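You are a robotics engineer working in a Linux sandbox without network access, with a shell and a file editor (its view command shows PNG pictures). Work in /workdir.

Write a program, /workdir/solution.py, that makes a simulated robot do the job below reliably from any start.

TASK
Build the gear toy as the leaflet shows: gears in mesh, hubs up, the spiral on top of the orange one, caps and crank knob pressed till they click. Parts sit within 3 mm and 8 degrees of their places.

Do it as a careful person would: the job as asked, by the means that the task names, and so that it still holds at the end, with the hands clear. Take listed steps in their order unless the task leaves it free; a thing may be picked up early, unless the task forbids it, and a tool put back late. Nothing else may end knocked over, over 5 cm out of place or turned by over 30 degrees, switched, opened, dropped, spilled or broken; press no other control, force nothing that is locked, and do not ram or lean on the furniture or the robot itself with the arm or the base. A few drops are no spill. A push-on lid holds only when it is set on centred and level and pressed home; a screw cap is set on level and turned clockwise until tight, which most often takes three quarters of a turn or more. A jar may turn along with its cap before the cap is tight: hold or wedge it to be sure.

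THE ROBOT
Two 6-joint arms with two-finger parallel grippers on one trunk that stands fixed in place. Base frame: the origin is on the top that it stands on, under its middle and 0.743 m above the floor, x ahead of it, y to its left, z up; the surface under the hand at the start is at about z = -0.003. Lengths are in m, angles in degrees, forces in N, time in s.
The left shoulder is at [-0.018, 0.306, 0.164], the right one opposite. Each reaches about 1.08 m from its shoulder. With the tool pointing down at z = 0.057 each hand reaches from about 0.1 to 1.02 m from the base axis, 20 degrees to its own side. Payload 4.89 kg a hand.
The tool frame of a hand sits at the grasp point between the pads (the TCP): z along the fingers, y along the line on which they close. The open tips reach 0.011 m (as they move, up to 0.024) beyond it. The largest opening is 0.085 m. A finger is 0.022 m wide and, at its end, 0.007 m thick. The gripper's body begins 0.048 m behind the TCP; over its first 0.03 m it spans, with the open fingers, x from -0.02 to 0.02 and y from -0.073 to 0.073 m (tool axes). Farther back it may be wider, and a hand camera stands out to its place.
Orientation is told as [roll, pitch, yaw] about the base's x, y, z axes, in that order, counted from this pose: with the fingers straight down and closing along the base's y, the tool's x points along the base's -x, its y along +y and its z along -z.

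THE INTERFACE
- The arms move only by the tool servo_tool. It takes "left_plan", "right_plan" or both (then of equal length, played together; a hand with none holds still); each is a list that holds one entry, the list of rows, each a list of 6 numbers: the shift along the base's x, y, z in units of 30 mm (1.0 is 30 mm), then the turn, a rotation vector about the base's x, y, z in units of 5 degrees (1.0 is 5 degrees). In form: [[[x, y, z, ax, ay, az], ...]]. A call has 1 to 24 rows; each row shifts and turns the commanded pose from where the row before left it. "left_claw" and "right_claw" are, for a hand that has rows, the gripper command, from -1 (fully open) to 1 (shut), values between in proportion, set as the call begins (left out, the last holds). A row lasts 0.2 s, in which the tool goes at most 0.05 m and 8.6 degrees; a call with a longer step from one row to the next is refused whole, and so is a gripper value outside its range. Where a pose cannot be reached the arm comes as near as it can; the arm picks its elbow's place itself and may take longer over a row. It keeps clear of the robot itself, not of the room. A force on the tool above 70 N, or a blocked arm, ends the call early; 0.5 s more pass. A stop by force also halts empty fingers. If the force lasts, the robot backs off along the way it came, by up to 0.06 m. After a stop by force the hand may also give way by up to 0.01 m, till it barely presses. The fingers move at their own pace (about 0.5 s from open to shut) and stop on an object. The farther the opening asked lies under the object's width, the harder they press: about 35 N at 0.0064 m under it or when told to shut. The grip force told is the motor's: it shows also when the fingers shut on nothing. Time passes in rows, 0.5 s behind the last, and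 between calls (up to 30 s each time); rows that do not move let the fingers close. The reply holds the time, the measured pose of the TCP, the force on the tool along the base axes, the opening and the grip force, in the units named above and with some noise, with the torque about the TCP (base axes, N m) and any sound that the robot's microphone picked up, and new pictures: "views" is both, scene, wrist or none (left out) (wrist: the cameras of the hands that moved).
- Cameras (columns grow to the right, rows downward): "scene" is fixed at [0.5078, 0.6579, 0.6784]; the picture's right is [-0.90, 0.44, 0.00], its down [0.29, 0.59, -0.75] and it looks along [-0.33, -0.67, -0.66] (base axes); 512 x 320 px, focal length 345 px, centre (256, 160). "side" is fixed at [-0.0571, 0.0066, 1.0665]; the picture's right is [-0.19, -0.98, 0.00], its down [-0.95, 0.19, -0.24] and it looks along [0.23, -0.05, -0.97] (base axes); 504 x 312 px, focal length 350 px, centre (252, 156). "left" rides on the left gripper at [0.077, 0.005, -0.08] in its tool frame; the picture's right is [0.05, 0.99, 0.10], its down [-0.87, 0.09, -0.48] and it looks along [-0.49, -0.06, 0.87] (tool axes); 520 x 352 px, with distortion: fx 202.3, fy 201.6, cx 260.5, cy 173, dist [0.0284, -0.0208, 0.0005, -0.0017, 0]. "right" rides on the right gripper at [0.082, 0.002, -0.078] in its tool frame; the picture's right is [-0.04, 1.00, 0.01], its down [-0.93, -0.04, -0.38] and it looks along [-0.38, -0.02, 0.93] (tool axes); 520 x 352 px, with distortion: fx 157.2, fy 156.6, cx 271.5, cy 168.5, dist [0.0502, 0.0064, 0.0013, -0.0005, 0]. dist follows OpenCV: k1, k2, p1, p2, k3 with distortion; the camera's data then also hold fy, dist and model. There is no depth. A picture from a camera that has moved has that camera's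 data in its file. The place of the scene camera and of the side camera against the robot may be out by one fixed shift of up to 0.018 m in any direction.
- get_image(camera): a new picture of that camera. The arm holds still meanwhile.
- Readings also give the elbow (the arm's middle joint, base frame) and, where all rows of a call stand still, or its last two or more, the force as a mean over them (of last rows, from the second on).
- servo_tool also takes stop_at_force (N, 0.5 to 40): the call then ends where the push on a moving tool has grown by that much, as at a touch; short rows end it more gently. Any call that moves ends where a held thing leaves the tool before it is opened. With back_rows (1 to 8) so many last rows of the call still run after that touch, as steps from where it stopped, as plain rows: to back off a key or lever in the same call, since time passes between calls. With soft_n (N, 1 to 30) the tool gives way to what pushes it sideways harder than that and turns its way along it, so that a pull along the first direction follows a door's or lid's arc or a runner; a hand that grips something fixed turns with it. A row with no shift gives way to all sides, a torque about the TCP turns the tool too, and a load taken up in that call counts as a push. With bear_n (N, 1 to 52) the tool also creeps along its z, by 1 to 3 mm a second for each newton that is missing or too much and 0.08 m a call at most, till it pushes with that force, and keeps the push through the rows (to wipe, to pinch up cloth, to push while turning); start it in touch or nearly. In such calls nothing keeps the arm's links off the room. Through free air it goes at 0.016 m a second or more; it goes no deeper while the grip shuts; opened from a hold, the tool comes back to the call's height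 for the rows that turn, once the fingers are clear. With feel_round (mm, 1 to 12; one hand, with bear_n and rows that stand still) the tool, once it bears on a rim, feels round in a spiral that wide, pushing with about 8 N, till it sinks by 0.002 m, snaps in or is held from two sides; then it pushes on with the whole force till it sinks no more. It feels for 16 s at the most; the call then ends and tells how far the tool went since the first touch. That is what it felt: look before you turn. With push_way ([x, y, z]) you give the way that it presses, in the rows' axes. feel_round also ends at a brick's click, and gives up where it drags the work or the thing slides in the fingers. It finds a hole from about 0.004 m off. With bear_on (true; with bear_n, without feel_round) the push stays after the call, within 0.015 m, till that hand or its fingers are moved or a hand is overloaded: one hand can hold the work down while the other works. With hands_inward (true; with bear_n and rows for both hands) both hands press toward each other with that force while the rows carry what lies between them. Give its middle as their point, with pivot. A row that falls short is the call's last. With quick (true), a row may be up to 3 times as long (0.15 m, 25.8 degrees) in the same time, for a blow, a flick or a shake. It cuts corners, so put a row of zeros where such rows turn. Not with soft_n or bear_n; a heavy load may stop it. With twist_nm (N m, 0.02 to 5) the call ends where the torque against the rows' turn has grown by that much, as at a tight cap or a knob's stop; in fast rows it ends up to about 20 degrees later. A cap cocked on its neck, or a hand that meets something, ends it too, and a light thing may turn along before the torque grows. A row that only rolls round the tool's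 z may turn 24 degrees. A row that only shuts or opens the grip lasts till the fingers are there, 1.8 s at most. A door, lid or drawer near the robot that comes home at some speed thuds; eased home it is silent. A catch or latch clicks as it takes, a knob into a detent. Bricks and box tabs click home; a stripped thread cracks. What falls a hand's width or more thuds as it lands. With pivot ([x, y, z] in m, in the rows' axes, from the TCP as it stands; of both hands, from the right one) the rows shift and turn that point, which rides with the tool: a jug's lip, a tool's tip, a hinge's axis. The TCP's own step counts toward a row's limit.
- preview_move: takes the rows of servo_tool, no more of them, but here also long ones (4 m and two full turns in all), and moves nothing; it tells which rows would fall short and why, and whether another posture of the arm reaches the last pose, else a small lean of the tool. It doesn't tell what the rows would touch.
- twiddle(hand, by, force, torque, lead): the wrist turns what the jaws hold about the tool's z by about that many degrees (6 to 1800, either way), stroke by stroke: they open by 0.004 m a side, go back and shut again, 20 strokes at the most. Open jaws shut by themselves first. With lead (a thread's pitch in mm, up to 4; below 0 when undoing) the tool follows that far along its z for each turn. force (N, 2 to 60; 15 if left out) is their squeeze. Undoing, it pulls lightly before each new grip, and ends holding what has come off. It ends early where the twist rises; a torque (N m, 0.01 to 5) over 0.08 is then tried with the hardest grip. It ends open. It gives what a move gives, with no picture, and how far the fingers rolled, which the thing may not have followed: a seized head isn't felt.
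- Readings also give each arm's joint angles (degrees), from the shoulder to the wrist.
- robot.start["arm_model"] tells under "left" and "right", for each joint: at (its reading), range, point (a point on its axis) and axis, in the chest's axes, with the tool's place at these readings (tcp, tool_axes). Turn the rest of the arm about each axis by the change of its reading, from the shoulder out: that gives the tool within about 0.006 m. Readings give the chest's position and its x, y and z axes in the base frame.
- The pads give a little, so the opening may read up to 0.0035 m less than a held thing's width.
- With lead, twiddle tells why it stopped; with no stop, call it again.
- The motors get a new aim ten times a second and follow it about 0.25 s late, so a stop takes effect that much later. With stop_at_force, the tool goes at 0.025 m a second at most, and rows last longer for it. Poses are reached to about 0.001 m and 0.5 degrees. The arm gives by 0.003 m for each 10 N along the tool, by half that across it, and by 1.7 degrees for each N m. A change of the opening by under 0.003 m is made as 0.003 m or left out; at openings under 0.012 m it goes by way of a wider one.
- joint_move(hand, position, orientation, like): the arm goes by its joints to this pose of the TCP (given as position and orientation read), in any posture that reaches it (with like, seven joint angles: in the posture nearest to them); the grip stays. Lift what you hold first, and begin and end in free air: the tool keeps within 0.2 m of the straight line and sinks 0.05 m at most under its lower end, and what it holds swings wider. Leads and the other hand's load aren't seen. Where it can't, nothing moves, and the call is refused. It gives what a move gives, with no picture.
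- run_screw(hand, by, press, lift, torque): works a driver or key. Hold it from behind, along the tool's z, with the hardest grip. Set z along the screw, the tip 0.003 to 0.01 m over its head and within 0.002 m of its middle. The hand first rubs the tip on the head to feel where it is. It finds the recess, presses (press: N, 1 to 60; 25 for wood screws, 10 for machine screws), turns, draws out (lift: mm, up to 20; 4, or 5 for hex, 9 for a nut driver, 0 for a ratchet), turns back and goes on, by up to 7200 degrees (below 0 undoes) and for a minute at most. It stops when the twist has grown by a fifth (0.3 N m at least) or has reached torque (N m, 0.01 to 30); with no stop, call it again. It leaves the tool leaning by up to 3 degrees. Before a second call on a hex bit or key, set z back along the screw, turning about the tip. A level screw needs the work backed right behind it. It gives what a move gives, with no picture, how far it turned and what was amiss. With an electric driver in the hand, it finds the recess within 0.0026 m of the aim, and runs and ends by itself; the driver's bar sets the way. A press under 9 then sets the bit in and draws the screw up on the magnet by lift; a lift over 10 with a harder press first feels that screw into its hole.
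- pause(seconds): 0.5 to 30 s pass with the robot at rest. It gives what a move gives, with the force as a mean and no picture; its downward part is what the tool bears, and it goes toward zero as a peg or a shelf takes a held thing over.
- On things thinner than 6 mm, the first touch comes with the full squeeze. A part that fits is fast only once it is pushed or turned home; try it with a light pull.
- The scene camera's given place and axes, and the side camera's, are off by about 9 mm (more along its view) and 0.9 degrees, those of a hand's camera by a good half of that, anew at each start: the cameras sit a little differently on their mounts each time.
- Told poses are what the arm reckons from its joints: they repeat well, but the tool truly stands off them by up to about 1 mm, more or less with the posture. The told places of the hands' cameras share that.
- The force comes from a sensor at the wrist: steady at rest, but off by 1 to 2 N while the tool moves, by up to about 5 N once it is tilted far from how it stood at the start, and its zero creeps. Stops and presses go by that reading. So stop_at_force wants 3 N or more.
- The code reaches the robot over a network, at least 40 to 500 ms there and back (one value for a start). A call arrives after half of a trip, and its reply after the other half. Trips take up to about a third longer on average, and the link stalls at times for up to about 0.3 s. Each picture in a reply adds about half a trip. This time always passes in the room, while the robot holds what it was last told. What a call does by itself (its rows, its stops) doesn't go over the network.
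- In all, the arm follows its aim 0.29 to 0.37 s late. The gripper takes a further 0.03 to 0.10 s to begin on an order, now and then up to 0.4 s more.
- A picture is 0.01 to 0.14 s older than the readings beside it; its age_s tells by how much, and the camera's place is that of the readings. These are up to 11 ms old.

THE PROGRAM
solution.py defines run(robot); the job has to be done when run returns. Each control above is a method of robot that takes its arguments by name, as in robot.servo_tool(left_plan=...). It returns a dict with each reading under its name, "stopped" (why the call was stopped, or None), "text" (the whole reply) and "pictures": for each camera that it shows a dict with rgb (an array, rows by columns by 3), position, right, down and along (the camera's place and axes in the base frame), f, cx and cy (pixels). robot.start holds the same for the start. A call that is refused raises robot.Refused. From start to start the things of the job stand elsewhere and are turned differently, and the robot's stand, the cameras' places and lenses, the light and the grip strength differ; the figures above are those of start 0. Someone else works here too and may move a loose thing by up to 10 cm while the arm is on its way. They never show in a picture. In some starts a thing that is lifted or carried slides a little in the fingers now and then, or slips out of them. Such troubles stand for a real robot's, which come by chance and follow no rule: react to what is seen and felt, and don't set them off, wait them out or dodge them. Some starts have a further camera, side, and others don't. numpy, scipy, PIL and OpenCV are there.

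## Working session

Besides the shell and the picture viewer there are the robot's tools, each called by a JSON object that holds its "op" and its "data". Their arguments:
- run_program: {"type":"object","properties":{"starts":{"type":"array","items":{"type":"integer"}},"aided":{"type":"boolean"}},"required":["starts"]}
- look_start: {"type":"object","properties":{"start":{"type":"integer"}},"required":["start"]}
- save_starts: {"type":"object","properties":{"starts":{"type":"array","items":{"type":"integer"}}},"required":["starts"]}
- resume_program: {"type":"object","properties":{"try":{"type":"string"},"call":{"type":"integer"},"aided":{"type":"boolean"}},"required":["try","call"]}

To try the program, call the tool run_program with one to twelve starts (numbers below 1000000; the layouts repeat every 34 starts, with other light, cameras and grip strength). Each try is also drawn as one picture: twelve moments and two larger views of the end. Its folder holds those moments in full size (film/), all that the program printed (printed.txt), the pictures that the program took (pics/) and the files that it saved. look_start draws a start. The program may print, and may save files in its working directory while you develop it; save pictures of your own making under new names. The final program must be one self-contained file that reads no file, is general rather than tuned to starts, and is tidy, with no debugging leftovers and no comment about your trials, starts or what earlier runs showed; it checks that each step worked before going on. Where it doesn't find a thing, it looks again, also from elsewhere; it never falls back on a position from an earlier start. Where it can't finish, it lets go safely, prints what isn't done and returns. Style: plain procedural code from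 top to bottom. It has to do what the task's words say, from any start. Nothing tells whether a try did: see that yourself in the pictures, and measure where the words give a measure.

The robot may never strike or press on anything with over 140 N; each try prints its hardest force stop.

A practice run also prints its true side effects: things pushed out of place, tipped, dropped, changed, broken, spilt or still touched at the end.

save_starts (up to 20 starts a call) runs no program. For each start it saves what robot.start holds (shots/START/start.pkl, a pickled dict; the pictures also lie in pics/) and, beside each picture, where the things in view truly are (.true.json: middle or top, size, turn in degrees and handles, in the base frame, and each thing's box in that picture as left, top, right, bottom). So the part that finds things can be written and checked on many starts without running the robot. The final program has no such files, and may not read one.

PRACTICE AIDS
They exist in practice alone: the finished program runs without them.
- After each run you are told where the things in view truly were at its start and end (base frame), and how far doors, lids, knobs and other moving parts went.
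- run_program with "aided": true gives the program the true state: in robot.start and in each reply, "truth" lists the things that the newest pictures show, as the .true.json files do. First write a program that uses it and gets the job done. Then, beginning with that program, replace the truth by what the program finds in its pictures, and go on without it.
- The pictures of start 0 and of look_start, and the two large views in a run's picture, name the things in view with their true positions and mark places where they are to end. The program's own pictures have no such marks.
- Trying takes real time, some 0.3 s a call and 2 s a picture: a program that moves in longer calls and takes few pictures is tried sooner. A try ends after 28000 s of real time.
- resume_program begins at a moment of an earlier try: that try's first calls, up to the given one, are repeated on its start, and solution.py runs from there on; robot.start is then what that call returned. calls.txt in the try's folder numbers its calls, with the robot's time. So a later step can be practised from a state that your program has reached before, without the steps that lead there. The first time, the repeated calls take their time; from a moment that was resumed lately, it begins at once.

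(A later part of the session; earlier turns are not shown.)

View /workdir/dev/a.png

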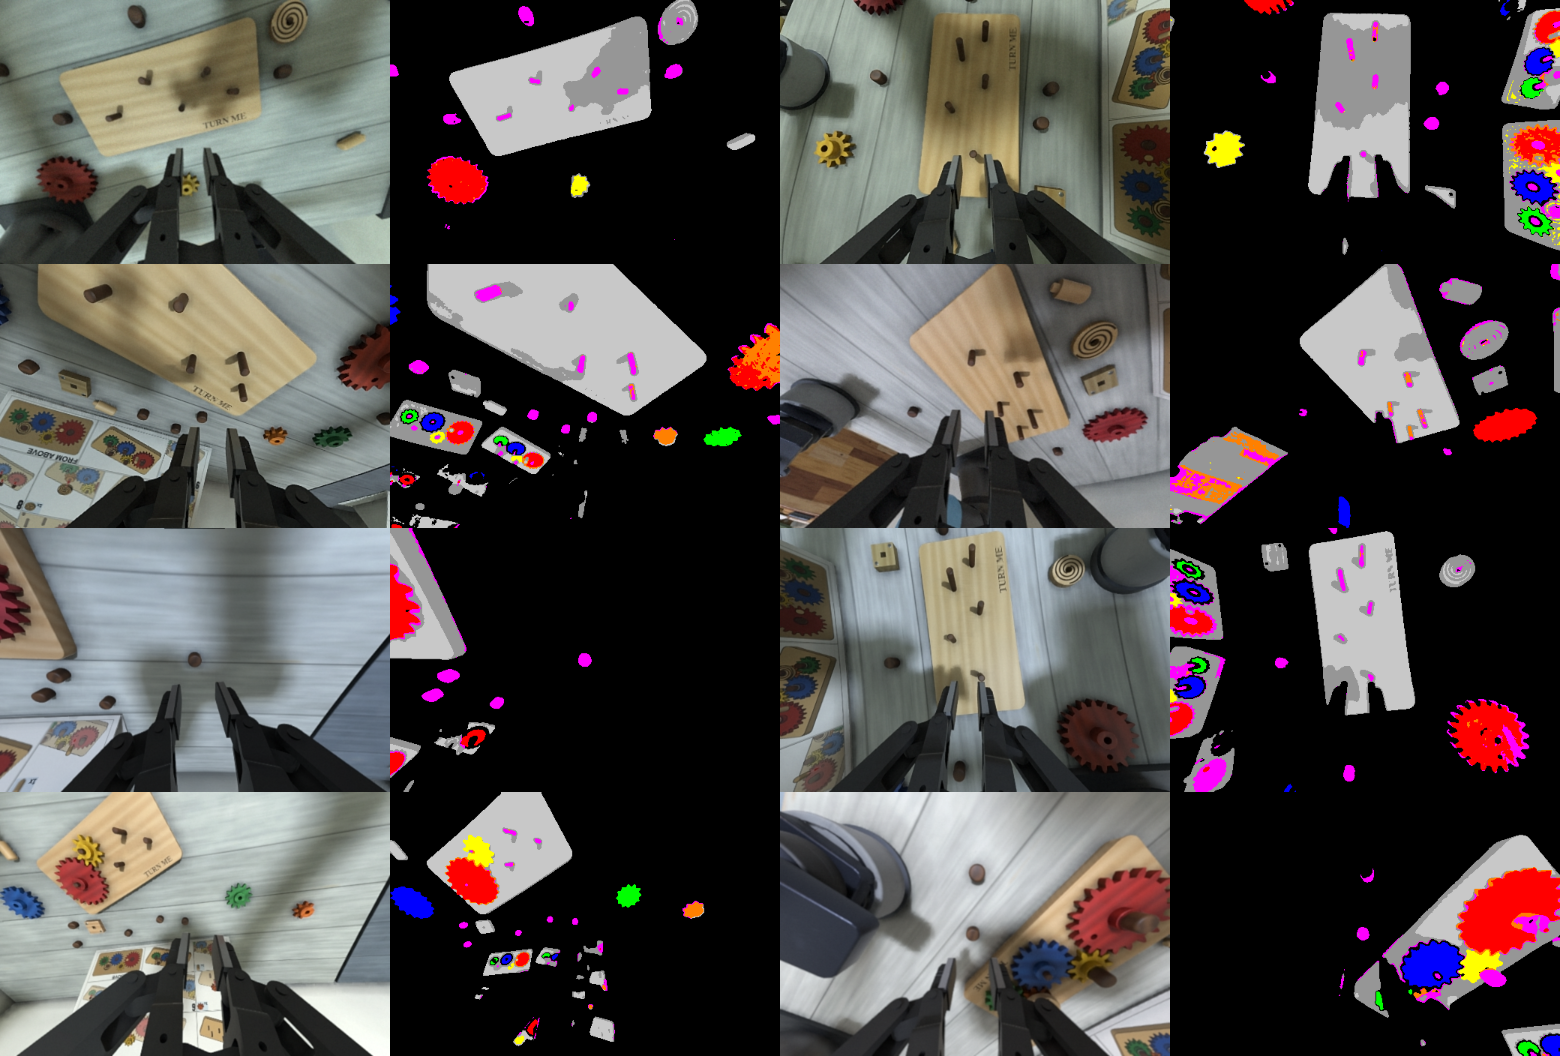

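```bash
cd /workdir; ls; ls dev runs | head -150; wc -l src/*; cat build.sh; cat src/a_head.py src/b_room.py
```

```text
__pycache__
build.sh
dev
pics
runs
shots
solution.py
src
start0
dev:
P24.pkl
P24b.pkl
a.png
a0.png
a1.png
a13.png
a2.png
b.png
c.png
common.py
ed.py
fitcol.py
fitcol2.py
fitcol3.py
fitcol4.py
g1.png
g2.png
g3.png
geo.py
head0.py
kin.py
logtail.py
lst.py
m_scene0.png
m_scene1.png
m_scene2.png
m_side0.png
m_side1.png
m_side2.png
mont.py
o1.txt
o2.txt
off.py
p1.py
probe_survey.py
showfit.py
src_024
summ.py
t1.py
t10.py
t11.py
t12.py
t13.py
t14.py
t15.py
t16.py
t17.py
t18.py
t19.py
t2.py
t3.py
t4.py
t5.py
t6.py
t7.py
t8.py
t9.py
tr.sh
x_knob.py
x_probe.py
x_pull.py

runs:
003_start8
004_start13
005_start13
006_start13
007_start24
008_start24
009_start0
009_start10
009_start13
009_start16
009_start17
009_start27
009_start3
009_start31
009_start5
009_start8
010_start19
011_start19
012_start19
012_start24
013_start24
014_start0
014_start16
014_start2
014_start21
014_start25
014_start33
015_start33
016_start33
017_start33
018_start33
019_start33
020_start33
021_start10
022_start0
022_start10
022_start21
022_start25
022_start33
022_start7
023_start1
023_start10
023_start11
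023_start12
023_start13
023_start3
023_start4
023_start5
023_start6
023_start7
023_start8
023_start9
024_start14
024_start15
024_start16
024_start17
024_start18
024_start19
024_start20
024_start22
024_start23
024_start24
024_start26
024_start6
  299 src/a_head.py
  100 src/b_room.py
  177 src/c_move.py
  439 src/d_see.py
  137 src/e_plan.py
  225 src/f_survey.py
  298 src/g_work.py
 1675 total
#!/bin/bash
cd /workdir
if [ "$1" = final ]; then cat src/*.py > solution.py; else cat src/*.py dev/logtail.py $2 > solution.py; fi
python -m py_compile solution.py && wc -l solution.py
"""Build the gear toy: five gears, the spiral disc, five caps and the crank knob.

The hand cameras survey the table and calibrate themselves on the board. Each part is then
measured from close by, picked, measured again in the fingers, set home by touch and checked.
Poses are 4x4 matrices in the base frame; lengths are in m, angles in degrees, forces in N.
"""
import re
from types import SimpleNamespace

import cv2
import numpy as np
from scipy import ndimage
from scipy.sparse.csgraph import dijkstra
from scipy.spatial.transform import Rotation

# The toy at scale 1. Axle places are in the board's frame, whose origin is the middle of its top.
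BOARD, BOARD_CORNER = np.array([0.2973, 0.1468, 0.0198]), 0.0143
AXLES = np.array([[-0.0873, -0.0059], [-0.0223, 0.0316], [0.01945, -0.01825],
                  [0.0655, 0.0203], [0.1009, -0.0151]])
AXLE_HEIGHTS = [0.0295, 0.0295, 0.0295, 0.0385, 0.0295]
AXLE_RADIUS = 0.0047
GEARS = ["red", "yellow", "blue", "orange", "green"]
CLICKING = ["cap", "knob"]
TEETH = {"red": 20, "yellow": 10, "blue": 16, "orange": 8, "green": 12}
MODULE = 0.005
TOOTH = np.array([[-0.0060, 0.00365], [-0.0031, 0.0034], [-0.0001, 0.0029], [0.0036, 0.00105]])
HUB_RADII = {"red": 0.0126, "yellow": 0.0126, "blue": 0.0126, "orange": 0.0143, "green": 0.0126}
PLATE_TOP, HUB_TOP, BORE_RADIUS = 0.0100, 0.0206, 0.0050
CRANK_ARM, CRANK_HOLE_RADIUS = 0.0327, 0.0039
DISC_RADIUS, DISC_TOP = 0.0248, 0.0090
SPIRAL_START, SPIRAL_GROWTH, SPIRAL_SWEEP, SPIRAL_WIDTH = 0.0060, 0.0171, -510, 0.0023
CAP_RADIUS, CAP_TOP, CAP_LIFT = 0.0104, 0.0148, 0.0008
KNOB_RADIUS, KNOB_TOP, PEG_RADIUS, PEG_LENGTH = 0.0083, 0.0333, 0.0040, 0.0073
BLOCK = np.array([0.040, 0.040, 0.013])
SHEET_RATIO, SHEET_LEAN, STAND_DEPTH = 0.707, 27.0, 0.46

# Hue, saturation and brightness (the table's is 1) of each kind of thing.
COLOURS = {"red": (0, 0.6, 0.6), "yellow": (43, 0.68, 0.85), "blue": (220, 0.62, 0.65),
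           "orange": (20, 0.7, 0.7), "green": (131, 0.48, 0.48), "disc": (33, 0.36, 0.8),
           "cap": (20, 0.33, 0.42), "knob": (33, 0.39, 1.0), "block": (33, 0.38, 1.0),
           "board": (33, 0.38, 1.15)}
# The leaflet's coloured pictures, by which its stand is located: red, green, blue and wood.
SHEET_PRINT = ["...www.........r........w....www.bb.....",
               "..wWWWWWww...rrrrw..wwwwWw...rrr.bb.ww..",
               "...wwwwWWw...wwwwwwwrrrwwwwwwwwwwwwwwww.",
               "................wwwwwrwwwwwww.....wwww..",
               ".........w..................w...........",
               "...........ww...........................",
               ".wwwwWw.......ggww..wwwwww....wrww..w...",
               ".....wwww..bb.wwww..ww..wwww...ww.......",
               "...b.wwww...wwwww....bb....w............",
               ".............ww.........................",
               "............wrrWWwww.....wwWWWWWwwwwwww.",
               "...........wWrrWw...wWww.wWrrWWw..wwwww.",
               "..wrrwwww..wwwWWwbb.wwww.wrrrrwbbb.wgww.",
               "..wwrw...........wwwwww..wWWrWw...wwwww.",
               "........................................"]
PRINT_TINTS = {".": (0, 0), "w": (0.1, 0.15), "W": (0.2, 0.25), "r": (0.45, 0.03),
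               "g": (-0.15, 0.15), "b": (-0.12, -0.2)}

# The robot. The left arm is the mirror image of the right one.
MIRROR = {"left": np.array([1.0, -1.0, 1.0]), "right": np.ones(3)}
OTHER = {"left": "right", "right": "left"}
UP, DOWN = np.array([0.0, 0.0, 1.0]), [0, 0, -1]
ALL_ROUND = np.arange(0, 360, 10)
SHOULDER = np.array([0.06, -0.42, 0.164])
UPPER_ARM, FOREARM, WRIST_STEP, WRIST_TO_TCP = 0.425, 0.392, 0.1, 0.242
JOINT_LOW = np.array([-110, -70, 12, -55, 20, -168])
JOINT_HIGH = np.array([110, 100, 161, 265, 160, 168])
LINK_RADII = np.array([0.06, 0.06, 0.05, 0.055, 0.038, 0.04, 0.04, 0.04])
PARK_JOINTS = np.array([-5.0, -25.0, 78.0, 53.0, 90.0, 0.0])
PARKINGS = [PARK_JOINTS, np.array([30.0, 0.0, 20.0, 20.0, 90.0, 0.0]), np.array([80.0, 0.0, 15.0, 15.0, 90.0, 0.0])]
MAX_OPENING = 0.085
ROW_UNITS = np.array([0.03, 0.03, 0.03, 5, 5, 5])
GIVE_PER_NEWTON = 0.0003
UNSEEN_LEAFLET_X, UNSEEN_WALL_Y, TABLE_WIDTH = 0.37, -0.53, 1.2
TRAVEL_FLOOR, HOVER, PLACE_HOVER = 0.06, 0.08, 0.055
PAD_HALF, TIP_GAP, RELEASE, SEATED = 0.011, 0.0018, 0.006, 0.0022
LEAST_QUALITY = {**dict.fromkeys(GEARS, 0.28), "disc": 0.52, "cap": 0.3, "knob": 0.35}
SLACKS = (0.0, 0.005, 0.012)
MAX_SETBACKS = 7


class Setback(Exception):
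    """A step did not work; the caller may look again and retry."""


# ---------------------------------------------------------------- geometry

def shifted(x=0.0, y=0.0, z=0.0):
    """Translation(s) as 4x4 matrices."""
    x, y, z = np.broadcast_arrays(x, y, z)
    pose = np.tile(np.eye(4), x.shape + (1, 1))
    pose[..., :3, 3] = np.stack([x, y, z], -1)
    return pose


def turned(x=0.0, y=0.0, z=0.0):
    """Rotation vector(s) in degrees as 4x4 matrices."""
    vector = np.stack(np.broadcast_arrays(x, y, z), -1).astype(float)
    pose = np.tile(np.eye(4), vector.shape[:-1] + (1, 1))
    matrices = Rotation.from_rotvec(vector.reshape(-1, 3), degrees=True).as_matrix()
    pose[..., :3, :3] = matrices.reshape(vector.shape + (3,))
    return pose


def inverse(pose):
    return np.linalg.inv(pose)


def carried(pose, points):
    """Points of a frame, given in its parent's frame."""
    return points @ np.swapaxes(pose[..., :3, :3], -1, -2) + pose[..., None, :3, 3]


def tool_down(yaw, lean):
    """Tool orientation; a positive lean lifts the camera side and keeps the jaws level."""
    return turned(z=yaw) @ turned(y=lean) @ turned(y=180)


def difference(start, end):
    """Shift and rotation vector that lead from one pose to another."""
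    turn = Rotation.from_matrix(end[..., :3, :3] @ np.swapaxes(start[..., :3, :3], -1, -2))
    return np.concatenate([end[..., :3, 3] - start[..., :3, 3], turn.as_rotvec(degrees=True)], -1)


def length(vectors):
    return np.linalg.norm(vectors, axis=-1)


def dot(a, b):
    return (a * b).sum(-1)


def heading(vector):
    return np.degrees(np.arctan2(vector[1], vector[0]))


def wrapped(angle, period=360.0):
    return (angle + period / 2) % period - period / 2


def tilt_of(pose):
    return np.degrees(np.arccos(np.clip(pose[..., 2, 2], -1, 1)))


def most_like(poses, pose):
    """The one of these poses that is turned least from a given one."""
    return poses[length(difference(poses, pose)[:, 3:]).argmin()]


def changed(thing, **fields):
    """A copy of a record with some other fields."""
    return SimpleNamespace(**{**vars(thing), **fields})


def combinations(*axes):
    """Every combination of the given values, one flat array per axis."""
    return [a.ravel() for a in np.meshgrid(*axes, indexing="ij")]


def ring(radius, z, x=0.0, y=0.0, count=28):
    angle = np.arange(count) * 2 * np.pi / count
    return np.c_[x + radius * np.cos(angle), y + radius * np.sin(angle), np.full(count, z)]


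def segment_distance(a, b, c, d):
    """Distance between the segments a-b and c-d."""
    u, v, w = b - a, d - c, a - c
    uu, uv, vv, uw, vw = dot(u, u) + 1e-12, dot(u, v), dot(v, v) + 1e-12, dot(u, w), dot(v, w)
    s = np.clip((uv * vw - vv * uw) / (uu * vv - uv * uv + 1e-14), 0, 1)
    t = np.clip((uv * s + vw) / vv, 0, 1)
    s = np.clip((uv * t - uw) / uu, 0, 1)
    return length(w + s[..., None] * u - t[..., None] * v)


def solid_distance(points, solid):
    """Signed distance of points to a solid: (round?, middle, half sizes)."""
    is_round, middle, half = solid
    local = np.abs(points - middle)
    if is_round:
        excess = np.stack([length(local[..., :2]) - half[0], local[..., 2] - half[2]], -1)
    else:
        excess = local - half
    return length(np.maximum(excess, 0)) + np.minimum(excess.max(-1), 0)


def cylinder(radius, bottom, top, x=0.0, y=0.0):
    return True, np.array([x, y, (bottom + top) / 2]), np.array([radius, radius, (top - bottom) / 2])


def box(size, x=0.0, y=0.0, z=0.0):
    return False, np.array([x, y, z]), np.array(size) / 2


# ---------------------------------------------------------------- the robot's shape

def arm_shape(hand, joints):
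    """Tool pose and the end points of the eight link capsules at these joint angles."""
    q = np.radians(np.moveaxis(np.asarray(joints, float), -1, 0))[..., None]
    ahead = np.cos(q[0]) * [1, 0, 0] + np.sin(q[0]) * [0, 1, 0]
    side = np.cross(UP, ahead)
    upper = np.sin(q[1]) * ahead + np.cos(q[1]) * UP
    fore = np.sin(q[1] + q[2]) * ahead + np.cos(q[1] + q[2]) * UP
    pitch = q[1] + q[2] - q[3]
    step = np.cos(pitch) * ahead - np.sin(pitch) * UP
    z = np.cross(side, step) * np.sin(q[4]) + side * np.cos(q[4])
    x = -step * np.cos(q[5]) - np.cross(z, step) * np.sin(q[5])
    column = SHOULDER + 0 * side
    shoulder = column + 0.138 * side
    elbow = shoulder + UPPER_ARM * upper - 0.131 * side
    wrist1 = elbow + FOREARM * fore
    wrist2 = wrist1 + 0.127 * side
    wrist3 = wrist2 + WRIST_STEP * step
    spans = [(column, UP, -0.1, 0.02), (shoulder, side, -0.1, 0.02), (shoulder, upper, 0, 0.4),
             (elbow, side, 0.02, 0.14), (elbow, fore, 0.01, 0.39), (wrist1, side, -0.02, 0.12),
             (wrist2, step, -0.01, 0.11), (wrist3, z, -0.02, 0.06)]
    mirror = MIRROR[hand]
    starts = np.stack([p + a * way for p, way, a, _ in spans], -2) * mirror
    ends = np.stack([p + b * way for p, way, _, b in spans], -2) * mirror
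    pose = shifted(*np.moveaxis((wrist3 + WRIST_TO_TCP * z) * mirror, -1, 0))
    pose[..., :3, :3] = np.stack([x * mirror, np.cross(z * mirror, x * mirror), z * mirror], -1)
    return pose, starts, ends


def joints_for(hand, pose):
    """Joint angles of the elbow-up posture for a tool pose; NaN where it is out of reach."""
    x, z, place = (pose[..., :3, k] * MIRROR[hand] for k in (0, 2, 3))
    wrist = place - WRIST_TO_TCP * z - SHOULDER
    with np.errstate(invalid="ignore", divide="ignore"):
        pan = np.arctan2(wrist[..., 1], wrist[..., 0]) - np.arcsin(0.134 / length(wrist[..., :2]))
        ahead = np.stack([np.cos(pan), np.sin(pan), 0 * pan], -1)
        pitch = np.arctan2(-dot(z, ahead), -z[..., 2])
        step = np.cos(pitch)[..., None] * ahead - np.sin(pitch)[..., None] * UP
        wrist = wrist - WRIST_STEP * step
        out, high = dot(wrist, ahead), wrist[..., 2]
        elbow = np.arccos((out ** 2 + high ** 2 - UPPER_ARM ** 2 - FOREARM ** 2)
                          / (2 * UPPER_ARM * FOREARM))
        lift = np.arctan2(out, high) - np.arctan2(FOREARM * np.sin(elbow),
                                                  UPPER_ARM + FOREARM * np.cos(elbow))
        bend = np.arccos(dot(z, np.cross(UP, ahead)))
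    roll = np.arctan2(-dot(np.cross(z, step), x), -dot(step, x))
    return np.degrees(np.stack([pan, lift, elbow, lift + elbow - pitch, bend, roll], -1))


def tip_reach(opening):
    """How far the fingertips reach beyond the TCP at this opening."""
    return np.sqrt(0.0575 ** 2 - (opening / 2 - 0.0057) ** 2) - 0.033


def hand_spheres(opening):
    """Rows of x, y, z, radius and the margin that the robot keeps from itself (tool frame)."""
    tip, half = tip_reach(opening), opening / 2
    swing = 0.57 - np.arcsin((half - 0.0057) / 0.0575)
    rows = [[0, 0, z, 0.04, 0.02] for z in (-0.095, -0.125, -0.155)]
    rows += [[0.083, 0, -0.095, 0.028, -0.007], [0.05, 0, -0.115, 0.015, 0]]
    for s in (1, -1):
        for x in (-0.0085, -0.003, 0.003, 0.0085):
            rows += [[x, s * (half + 0.0035), tip - 0.003, 0.0035, 0.007]]
        for x in (-0.007, 0.007):
            rows += [[x, s * (half + 0.0045), tip - 0.011, 0.0045, 0.007],
                     [x, s * (half + 0.007), tip - 0.02, 0.005, 0.007],
                     [x, s * (half + 0.008), tip - 0.031, 0.0075, 0.007]]
        rows += [[0, s * (half + 0.01), tip - 0.044, 0.014, 0.008],
                 [0, s * (half + 0.02), tip - 0.052, 0.014, 0.008],
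                 [0, s * (half / 2 + 0.012), tip - 0.07, 0.02, 0.002],
                 [0, s * (0.025 + 0.032 * np.cos(swing)), 0.032 * np.sin(swing) - 0.083, 0.015, 0.007]]
    return np.array(rows)


MAST = (np.array([0.0, 0.0, 0.09]), np.array([-0.16, 0.0, 0.7]), 0.018)
MAST_FOOT = cylinder(0.05, -0.1, 0.048)
MAST_BRACKET = box([0.19, 0.048, 0.02], x=-0.022, z=0.11)
BASE_PLATES = [box([0.19, 0.19, 0.024], *(SHOULDER * m)[:2]) for m in MIRROR.values()]


def self_clearance(job, hand, joints, opening):
    """Room left between an arm at these joint angles (n x 6) and the rest of the robot."""
    pose, starts, ends = arm_shape(hand, joints)
    spheres = hand_spheres(opening)
    centres = carried(pose, spheres[:, :3])
    a, b = np.concatenate([starts, centres], 1), np.concatenate([ends, centres], 1)
    radii = np.r_[LINK_RADII + 0.0205, spheres[:, 3] + spheres[:, 4]]

    def gap(first, c, d, radius):
        return (segment_distance(a[:, first:], b[:, first:], c, d) - radii[first:] - radius).min(1)

    gaps = [gap(first, starts[:, [k]], ends[:, [k]], radii[k] - slack)
            for k, first, slack in ((0, 4, 0), (1, 5, 0), (2, 5, 0), (4, 8, 0.015))]
    gaps.append(gap(2, *MAST))
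    other = job.pose[OTHER[hand]]
    _, other_starts, other_ends = arm_shape(OTHER[hand], joints_for(OTHER[hand], other))
    gaps += [gap(2, other_starts[k], other_ends[k], radii[k]) for k in range(8)]
    gaps.append(gap(2, *carried(other, np.array([[0.02, 0, -0.12], [0.01, 0, -0.05]])), 0.1))
    feet = [cylinder(radius, bottom, 0.083, *(SHOULDER * m)[:2])
            for m in MIRROR.values() for radius, bottom in ((0.08, -0.1), (0.095, 0.025))]
    gaps += [(solid_distance(centres, solid) - radii[8:]).min(1) for solid in feet + [MAST_FOOT]]
    gaps.append(0.002 * np.minimum(joints - JOINT_LOW, JOINT_HIGH - joints).min(1))
    return np.nan_to_num(np.min(gaps, 0), nan=-1.0)


# ---------------------------------------------------------------- the room's shape

def outer_radius(kind):
    if kind in TEETH:
        return TEETH[kind] * MODULE / 2 + TOOTH[-1, 0]
    return {"disc": DISC_RADIUS, "cap": CAP_RADIUS, "knob": KNOB_RADIUS}[kind]


def tiers(job, kind):
    """A part as stacked cylinders (radius, bottom, top); the last one is where it is gripped."""
    if kind in TEETH:
        rows = [[outer_radius(kind), 0, PLATE_TOP], [HUB_RADII[kind], PLATE_TOP, HUB_TOP]]
    else:
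        rows = {"disc": [[DISC_RADIUS, 0, DISC_TOP]], "cap": [[CAP_RADIUS, 0, CAP_TOP]],
                "knob": [[PEG_RADIUS, -PEG_LENGTH, 0], [KNOB_RADIUS, 0, KNOB_TOP]]}[kind]
    return np.array(rows) * job.scale


def resting(job, kind):
    """How a part lies on the table, about the middle of its footprint."""
    if kind != "knob":
        return np.eye(4)
    return shifted(-0.45 * KNOB_TOP * job.scale, 0, KNOB_RADIUS * job.scale) @ turned(y=90)


def sheet_pose(foot):
    """Frame of the leaflet's printed face, from the frame of the middle of its lower edge."""
    return foot @ turned(x=90 - SHEET_LEAN)


def table_depth(job):
    """How far ahead the table is known to go, in the wall's frame: to the back of the leaflet."""
    return (inverse(job.wall) @ job.leaflet.pose @ shifted(y=job.leaflet.width * STAND_DEPTH))[0, 3]


def obstacles(job, handled=None):
    """Everything that the arms must keep off, as (pose, solid), but for a part that is being handled."""
    solids = [(np.eye(4), MAST_BRACKET), (job.wall, box([4, 1, 4], y=-0.505)),
              (job.wall, box([4, 1, 0.2], y=TABLE_WIDTH + 0.56))]
    if job.leaflet is None:
        solids.append((sheet_pose(shifted(UNSEEN_LEAFLET_X) @ turned(z=-90)),
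                       box([0.8, 0.32, 0.3], y=0.16, z=-0.15)))
    else:
        width, height = job.leaflet.width, job.leaflet.width * SHEET_RATIO
        solids.append((sheet_pose(job.leaflet.pose),
                       box([width + 0.02, height + 0.02, 0.308], y=height / 2, z=-0.15)))
        solids.append((job.wall, box([1, 4, 4], x=table_depth(job) + 0.51)))
    if job.board is not None:
        size = BOARD * job.scale
        solids.append((job.board, box(size, z=-size[2] / 2)))
        solids += [(job.board, cylinder(AXLE_RADIUS, 0, top * job.scale, *place * job.scale))
                   for place, top in zip(AXLES, AXLE_HEIGHTS)]
    if job.block is not None:
        solids.append((job.block, box(BLOCK, z=BLOCK[2] / 2)))
    for part in job.parts:
        if part.pose is not None and (handled is None or part.name != handled.name):
            solids += [(part.pose, cylinder(*tier)) for tier in tiers(job, part.kind)]
    return solids


def load_spheres(job, kind, in_hand):
    """Spheres (x, y, z, radius in the tool frame) that stand for a held part."""
    radius, bottom, _ = tiers(job, kind)[0]
    centres = np.r_[ring(radius - 0.004, bottom + 0.004, count=14),
                    ring(radius / 2, bottom + 0.004, count=6)]
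    return np.c_[carried(in_hand, centres), np.full(len(centres), 0.005)]


def room_clearance(job, hand, joints, opening, solids, load=None, floor=-0.02):
    """Room left between an arm and the solids; fingers and load stay `floor` above the table."""
    pose, starts, ends = arm_shape(hand, joints)
    spheres = hand_spheres(opening)[:, :4]
    if load is not None:
        spheres = np.r_[spheres, load]
    centres, radii = [carried(pose, spheres[:, :3])], [spheres[:, 3]]
    for link, count in ((1, 2), (3, 2), (4, 7), (5, 3), (6, 3), (7, 2)):
        share = np.linspace(0, 1, count)[:, None]
        centres.append(starts[:, [link]] * (1 - share) + ends[:, [link]] * share)
        radii.append(np.full(count, LINK_RADII[link]))
    centres, radii = np.concatenate(centres, 1), 1.3 * np.concatenate(radii)
    gaps = centres[..., 2] - job.table - np.where(radii < 0.02, floor, max(floor, 0))
    for place, solid in solids:
        gaps = np.minimum(gaps, solid_distance(carried(inverse(place), centres), solid))
    return np.nan_to_num((gaps - radii).min(1), nan=-1.0)


def clearance(job, hand, poses, opening, solids, load=None, floor=-0.02):
    """Room left at each of these tool poses; negative where a pose cannot be taken."""
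    joints = joints_for(hand, poses)
    room = np.full(len(poses), -1.0)
    valid = ((joints > JOINT_LOW) & (joints < JOINT_HIGH)).all(1)
    if valid.any():
        room[valid] = self_clearance(job, hand, joints[valid], opening)
        valid = room > -0.01
    if valid.any():
        room[valid] = np.minimum(room[valid], room_clearance(job, hand, joints[valid], opening,
                                                             solids, load, floor))
    return room
```

```bash
cd /workdir; cat src/c_move.py src/e_plan.py
```

```text
# ---------------------------------------------------------------- moving

def note(job, reply):
    """Keep the readings of a reply."""
    job.reply = reply
    job.clicked |= bool(re.search("heard:.*(snap|click)", reply.get("text", "")))
    for hand in MIRROR:
        if hand + "_position" in reply:
            pose = shifted(*reply[hand + "_position"])
            pose[:3, :3] = Rotation.from_euler("xyz", reply[hand + "_orientation"],
                                               degrees=True).as_matrix()
            job.pose[hand] = pose @ turned(y=180)
            job.width[hand] = reply[hand + "_width"]
    return reply


def servo(job, hand, steps, opening=None, **options):
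    """Run steps (shift in m, turn in degrees) in one call; tell why it stopped, if it did."""
    options[hand + "_plan"] = [(np.reshape(steps, (-1, 6)) / ROW_UNITS).tolist()]
    if opening is not None:
        options[hand + "_claw"] = float(np.clip(1 - 2 * opening / MAX_OPENING, -1, 1))
    stopped = note(job, job.robot.servo_tool(**options))["stopped"]
    if job.held is not None and job.width[job.held.hand] < 0.6 * job.held.width:
        name, job.held = job.held.part.name, None
        raise Setback("the %s slipped out of the fingers" % name)
    if "out of reach" in job.reply["text"]:
        job.barred[hand].append(job.pose[hand])
        raise Setback("the %s arm fell short of a pose" % hand)
    return stopped


def rest(job, hand, rows=2, **options):
    return servo(job, hand, np.zeros((rows, 6)), **options)


def split(step, pace):
    """A step as equal rows of at most `pace` metres."""
    count = int(np.ceil(max(length(step[:3]) / pace, length(step[3:]) / 6, 1)))
    return np.tile(step / min(count, 22), (min(count, 22), 1))


def slide(job, hand, goal, pace=0.02, **options):
    """Move straight to a pose nearby."""
    return servo(job, hand, split(difference(job.pose[hand], goal), pace), **options)


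def rise(job, hand, height, pace=0.02, **options):
    """Move straight up, or down for a negative height."""
    return servo(job, hand, split(np.array([0, 0, height, 0, 0, 0]), pace), **options)


def lower(job, hand, depth, force=5.0, pace=0.002):
    """Go straight down till something is touched; tell whether that happened."""
    return rise(job, hand, -depth, pace, stop_at_force=force) is not None


def trim(job, hand, goal):
    """Take up the last error, in the whole millimetres and half degrees that the arm resolves."""
    grain = np.array([0.001, 0.001, 0.001, 0.5, 0.5, 0.5])
    for _ in range(3):
        error = difference(job.pose[hand], goal) / grain
        step = np.where(np.abs(error) > 0.6, np.round(error), 0)
        if not step.any():
            break
        servo(job, hand, np.r_[split(step * grain, 0.01), np.zeros((1, 6))])


def poise(job, hand, goal):
    """Stand exactly at a pose in free air, and from here on feel for a push and listen for a click."""
    trim(job, hand, goal)
    job.idle_force, job.clicked = job.reply[hand + "_ft_force"][2], False


def bear(job, hand, force, steps=np.zeros((2, 6)), **options):
    """Push down with a force, all through these steps and a little longer."""
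    servo(job, hand, np.r_[steps, np.zeros((4, 6))], bear_n=float(np.clip(force + job.idle_force, 1, 52)),
          push_way=DOWN, **options)


def gap_to(job, hand, tool):
    """How far a hand stands above a tool pose."""
    return job.pose[hand][2, 3] - tool[2, 3]


def between(a, b, spacing):
    return np.linspace(a, b, int(np.abs(b - a).max() / spacing) + 2)


def find_path(job, hand, goal, opening, load, margin):
    """Joint-space corners of a free path to a pose, if any: the shortest way through a lazy roadmap."""
    solids = obstacles(job)

    def room(joints):
        return np.c_[self_clearance(job, hand, joints, opening),
                     room_clearance(job, hand, joints, opening, solids, load, TRAVEL_FLOOR)]

    poses = np.array([job.pose[hand], goal])
    ends = joints_for(hand, poses)
    if np.isnan(ends).any():
        raise Setback("a pose is out of reach")
    needed = np.minimum(room(ends).min(0) - 0.002, margin)
    lifted = joints_for(hand, shifted(z=[[0.04], [0.1], [0.2], [0.3]]) @ poses).reshape(-1, 6)
    seeds = np.r_[ends, lifted[~np.isnan(lifted).any(1)], [PARK_JOINTS]]
    mixed = np.r_[job.random.dirichlet(np.full(len(seeds), 0.25), 100) @ seeds, np.repeat(ends, 25, 0)]
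    mixed += job.random.normal(0, 14, mixed.shape) * job.random.random((len(mixed), 1))
    nodes = np.r_[seeds, mixed]
    nodes = nodes[(room(nodes) >= needed).all(1)]
    cost = length((nodes[:, None] - nodes) * [1, 1, 1, 0.6, 0.6, 0.3]) + 3
    free = set()
    for _ in range(1200):
        previous = dijkstra(cost, indices=1, return_predecessors=True)[1]
        if previous[0] < 0:
            break
        route = [0]
        while route[-1] != 1:
            route.append(previous[route[-1]])
        for a, b in zip(route, route[1:]):
            if (a, b) not in free and (room(between(nodes[a], nodes[b], 2.0)) < needed).any():
                cost[a, b] = cost[b, a] = 0
                break
            free.add((a, b))
        else:
            return nodes[route]
    return None


def path_steps(hand, corners, pace):
    """Rows that follow a joint-space path, slower at both of its ends."""
    joints = np.concatenate([between(a, b, 0.1) for a, b in zip(corners, corners[1:])])
    poses = arm_shape(hand, joints)[0]
    fine = difference(poses[:-1], poses[1:])
    effort = np.max([length(fine[:, :3]) / pace, length(fine[:, 3:]) / 7.8,
                     np.abs(np.diff(joints, axis=0)).max(1) / 10], 0)
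    progress = np.r_[0, np.cumsum(effort)]
    shares = np.r_[0, 0.5, np.ones(int(progress[-1])), 0.5].cumsum()
    picked = np.round(np.interp(shares / shares[-1] * progress[-1], progress, np.arange(len(poses))))
    poses = poses[picked.astype(int)]
    return difference(poses[:-1], poses[1:])


def in_reach(job, hand, steps):
    """Ask the robot whether it can follow these steps."""
    try:
        reply = job.robot.preview_move(**{hand + "_plan": [(steps / ROW_UNITS).tolist()]})
    except job.robot.Refused:
        return False
    return "fall short" not in reply["text"]


def travel(job, hand, goal, opening=None):
    """Move through free air to a pose, round whatever is in the way."""
    load = None
    if job.held is not None and job.held.hand == hand:
        load, opening = load_spheres(job, job.held.part.kind, job.held.pose), None
    for margin in (0.015, 0.015, 0.01, 0.01, 0.005, 0.005):
        corners = find_path(job, hand, goal, max(opening or 0, job.width[hand]), load, margin)
        if corners is None:
            continue
        steps = path_steps(hand, corners, 0.045 if load is None else 0.035)
        for chunk in np.array_split(steps, -(-len(steps) // 24)):
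            if not in_reach(job, hand, chunk):
                break
            stopped = servo(job, hand, chunk, opening)
            if stopped:
                raise Setback("a move was stopped: " + stopped)
        else:
            if length(difference(job.pose[hand], goal)[:3]) < 0.005:
                return
    raise Setback("the arm cannot get to a pose")


def park(job, hand, joints=PARK_JOINTS):
    goal = arm_shape(hand, joints)[0]
    if length(difference(job.pose[hand], goal)[:3]) > 0.01:
        travel(job, hand, goal)


# ---------------------------------------------------------------- choosing a grip

def grip_width(job, kind):
    return 2 * tiers(job, kind)[-1][0]


def grip_poses(job, part):
    """Tool poses that grip a part where it is, with the fingertips just above what it stands on."""
    radius, bottom, top = tiers(job, part.kind)[-1]
    if tilt_of(part.pose) < 45:
        foot = part.pose @ shifted(z=bottom) @ turned(z=-heading(part.pose[:, 0]))
        yaw, lean = combinations(ALL_ROUND, [0, 10, -10, 20, -20, 30, -30, 40, -40, 50])
        inset = PAD_HALF * (1 - np.abs(lean) / 55)
    else:
        foot = part.pose @ shifted(radius, 0, 0.7 * top) @ turned(y=-90)
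        yaw, lean = combinations([0, 180], np.arange(-50, 71, 5))
        inset = PAD_HALF * np.maximum(1 - np.abs(lean) / 20, 0)
    return (foot @ shifted(z=TIP_GAP + inset * np.sin(np.radians(np.abs(lean)))) @ tool_down(yaw, lean)
            @ shifted(np.sign(lean) * (PAD_HALF - inset), 0, -tip_reach(2 * radius)))


def backed(poses, distance, slanted=False):
    """Tool poses drawn back by a distance: straight up, or along the fingers."""
    return poses @ shifted(z=-distance) if slanted else shifted(z=distance) @ poses


def approach_cost(job, hand, poses, opening, solids, hover, slack, slanted=False):
    """How awkward it is to come down to each pose; infinite where it cannot be done."""
    room = np.full(len(poses), 1.0)
    for distance, floor in ((0, -0.02), (hover / 2, -0.02), (hover, 0.02)):
        alive = room > 0
        room[alive] = np.minimum(room[alive], slack + clearance(
            job, hand, backed(poses[alive], distance, slanted), opening, solids, floor=floor))
    lean = 180 - tilt_of(poses)
    cost = (lean / np.where(poses[:, 2, 0] < 0, 20, 30) + (lean / 65) ** 4 + 0.006 / (np.maximum(room, 0) + 0.002)
            + np.abs(joints_for(hand, poses)[:, 5]) / 600 + length(poses[:, :3, 3] - SHOULDER * MIRROR[hand]))
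    for barred in job.barred[hand]:
        cost += 4 * np.exp(-np.square((poses - barred) * [3, 3, 3, 7]).sum((1, 2)))
    return np.where(room > 0, cost, np.inf)


def ways_to_grip(job, part, slack=0.0, parkings=PARKINGS):
    """All grips on a part that a hand can come down to, the handiest first; setbacks shuffle them."""
    picks, ways = grip_poses(job, part), []
    for rank, parking in enumerate(parkings):
        for hand in MIRROR:
            scene = changed(job, pose={OTHER[hand]: arm_shape(OTHER[hand], parking)[0]})
            left = picks
            for penalty, (spare, slanted) in enumerate(((0.011, False), (RELEASE, False), (RELEASE, True))):
                opening = grip_width(job, part.kind) + spare
                costs = approach_cost(scene, hand, left, opening, obstacles(job, part), HOVER, slack, slanted)
                costs += penalty + 2 * rank + 0.4 * part.setbacks * job.random.random(len(costs))
                ways += [SimpleNamespace(cost=cost, hand=hand, parking=parking, scene=scene, opening=opening,
                                         slanted=slanted, pick=pose) for cost, pose in zip(costs, left) if np.isfinite(cost)]
                left = left[np.isinf(costs)]
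    return sorted(ways, key=lambda way: way.cost)


def plan_transfer(job, part, ways, goals, slack=0.0):
    """The handiest of these grips by which a part can be set down in one of these poses, if any."""
    best, limit, tried = None, np.inf, set()
    solids, opening = obstacles(job, part), grip_width(job, part.kind) + RELEASE
    for way in ways:
        in_part = inverse(part.pose) @ way.pick
        slant = (way.hand, *way.parking, *in_part[2].round(3))
        if way.cost + 0.6 + (180 - tilt_of(goals[0] @ in_part)) / 30 >= limit or slant in tried:
            continue
        if len(goals) >= len(ALL_ROUND):
            tried.add(slant)
        total = way.cost + approach_cost(way.scene, way.hand, goals @ in_part, opening, solids, PLACE_HOVER,
                                         min(slack, 0.002)).min()
        if total < limit:
            best, limit = changed(way, cost=total, goals=goals), total
    return best


def free_spots(job, part):
    """Frames on the table where there is room to lay a part down, the best one first."""
    x, y = combinations(np.arange(0.15, 0.46, 0.025), np.arange(-0.45, 0.46, 0.025))
    points = np.c_[x, y, np.full(len(x), job.table + 0.005)]
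    solids = obstacles(job, part) + [(np.eye(4), plate) for plate in BASE_PLATES]
    room = np.min([solid_distance(carried(inverse(place), points), solid) for place, solid in solids], 0)
    room -= length(footprint(part.kind)[0]).max()
    merit = np.minimum(room, 0.06) - 0.15 * np.hypot(x - 0.32, 0.5 * (np.abs(y) - 0.2))
    spots = []
    for k in np.argsort(-merit):
        if room[k] > 0.012 and all(length(points[k] - spot[:3, 3]) > 0.07 for spot in spots):
            spots.append(shifted(x[k], y[k], job.table))
    return spots[:8]


def plan_detour(job, part, ways):
    """A way to lay a part elsewhere on the table, so that it can be taken to its seat from there."""
    for spot in free_spots(job, part) if ways else []:
        best, limit = None, np.inf
        for pose in spot @ turned(z=ALL_ROUND[::3]) @ resting(job, part.kind):
            moved = changed(part, pose=pose)
            onward = plan_transfer(job, moved, ways_to_grip(job, moved, parkings=PARKINGS[:1]), seats(job, part))
            if onward is not None and onward.cost < limit:
                plan = plan_transfer(job, part, ways, pose[None])
                if plan is not None:
                    best, limit = plan, onward.cost
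        if best is not None:
            return best
    return None


def seats(job, part):
    """All poses in which a part is in its place on the toy; a gear's teeth face its neighbour's gaps."""
    if part.kind == "knob":
        return named(job, "red").pose @ shifted(CRANK_ARM * job.scale, 0, PLATE_TOP * job.scale) @ turned(z=ALL_ROUND)
    axle = job.board @ shifted(*AXLES[part.axle] * job.scale)
    if part.kind == "cap":
        height = HUB_TOP + CAP_LIFT + DISC_TOP * (GEARS[part.axle] == "orange")
        return axle @ shifted(z=height * job.scale) @ turned(z=ALL_ROUND)
    if part.kind == "disc":
        return axle @ shifted(z=HUB_TOP * job.scale) @ turned(z=[0, 180])
    if part.axle == 0:
        return axle[None]
    neighbour = named(job, GEARS[part.axle - 1])
    line = heading(AXLES[part.axle] - AXLES[part.axle - 1])
    teeth_past = (line - heading((inverse(job.board) @ neighbour.pose)[:, 0])) / 360 * TEETH[neighbour.kind]
    return axle @ turned(z=line + 180 + (teeth_past + 0.5 + np.arange(TEETH[part.kind])) * 360 / TEETH[part.kind])


def named(job, name):
    return next(part for part in job.parts if part.name == name)


def parts_list():
    """The parts in the leaflet's order, each with the axle that it belongs to."""
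    rows = [(kind, kind, k) for k, kind in enumerate(GEARS)] + [("disc", "disc", GEARS.index("orange"))]
    rows += [("cap of " + kind, "cap", k) for k, kind in enumerate(GEARS)] + [("knob", "knob", None)]
    return [SimpleNamespace(name=name, kind=kind, axle=axle, pose=None, placed=False, done=False, setbacks=0)
            for name, kind, axle in rows]
```

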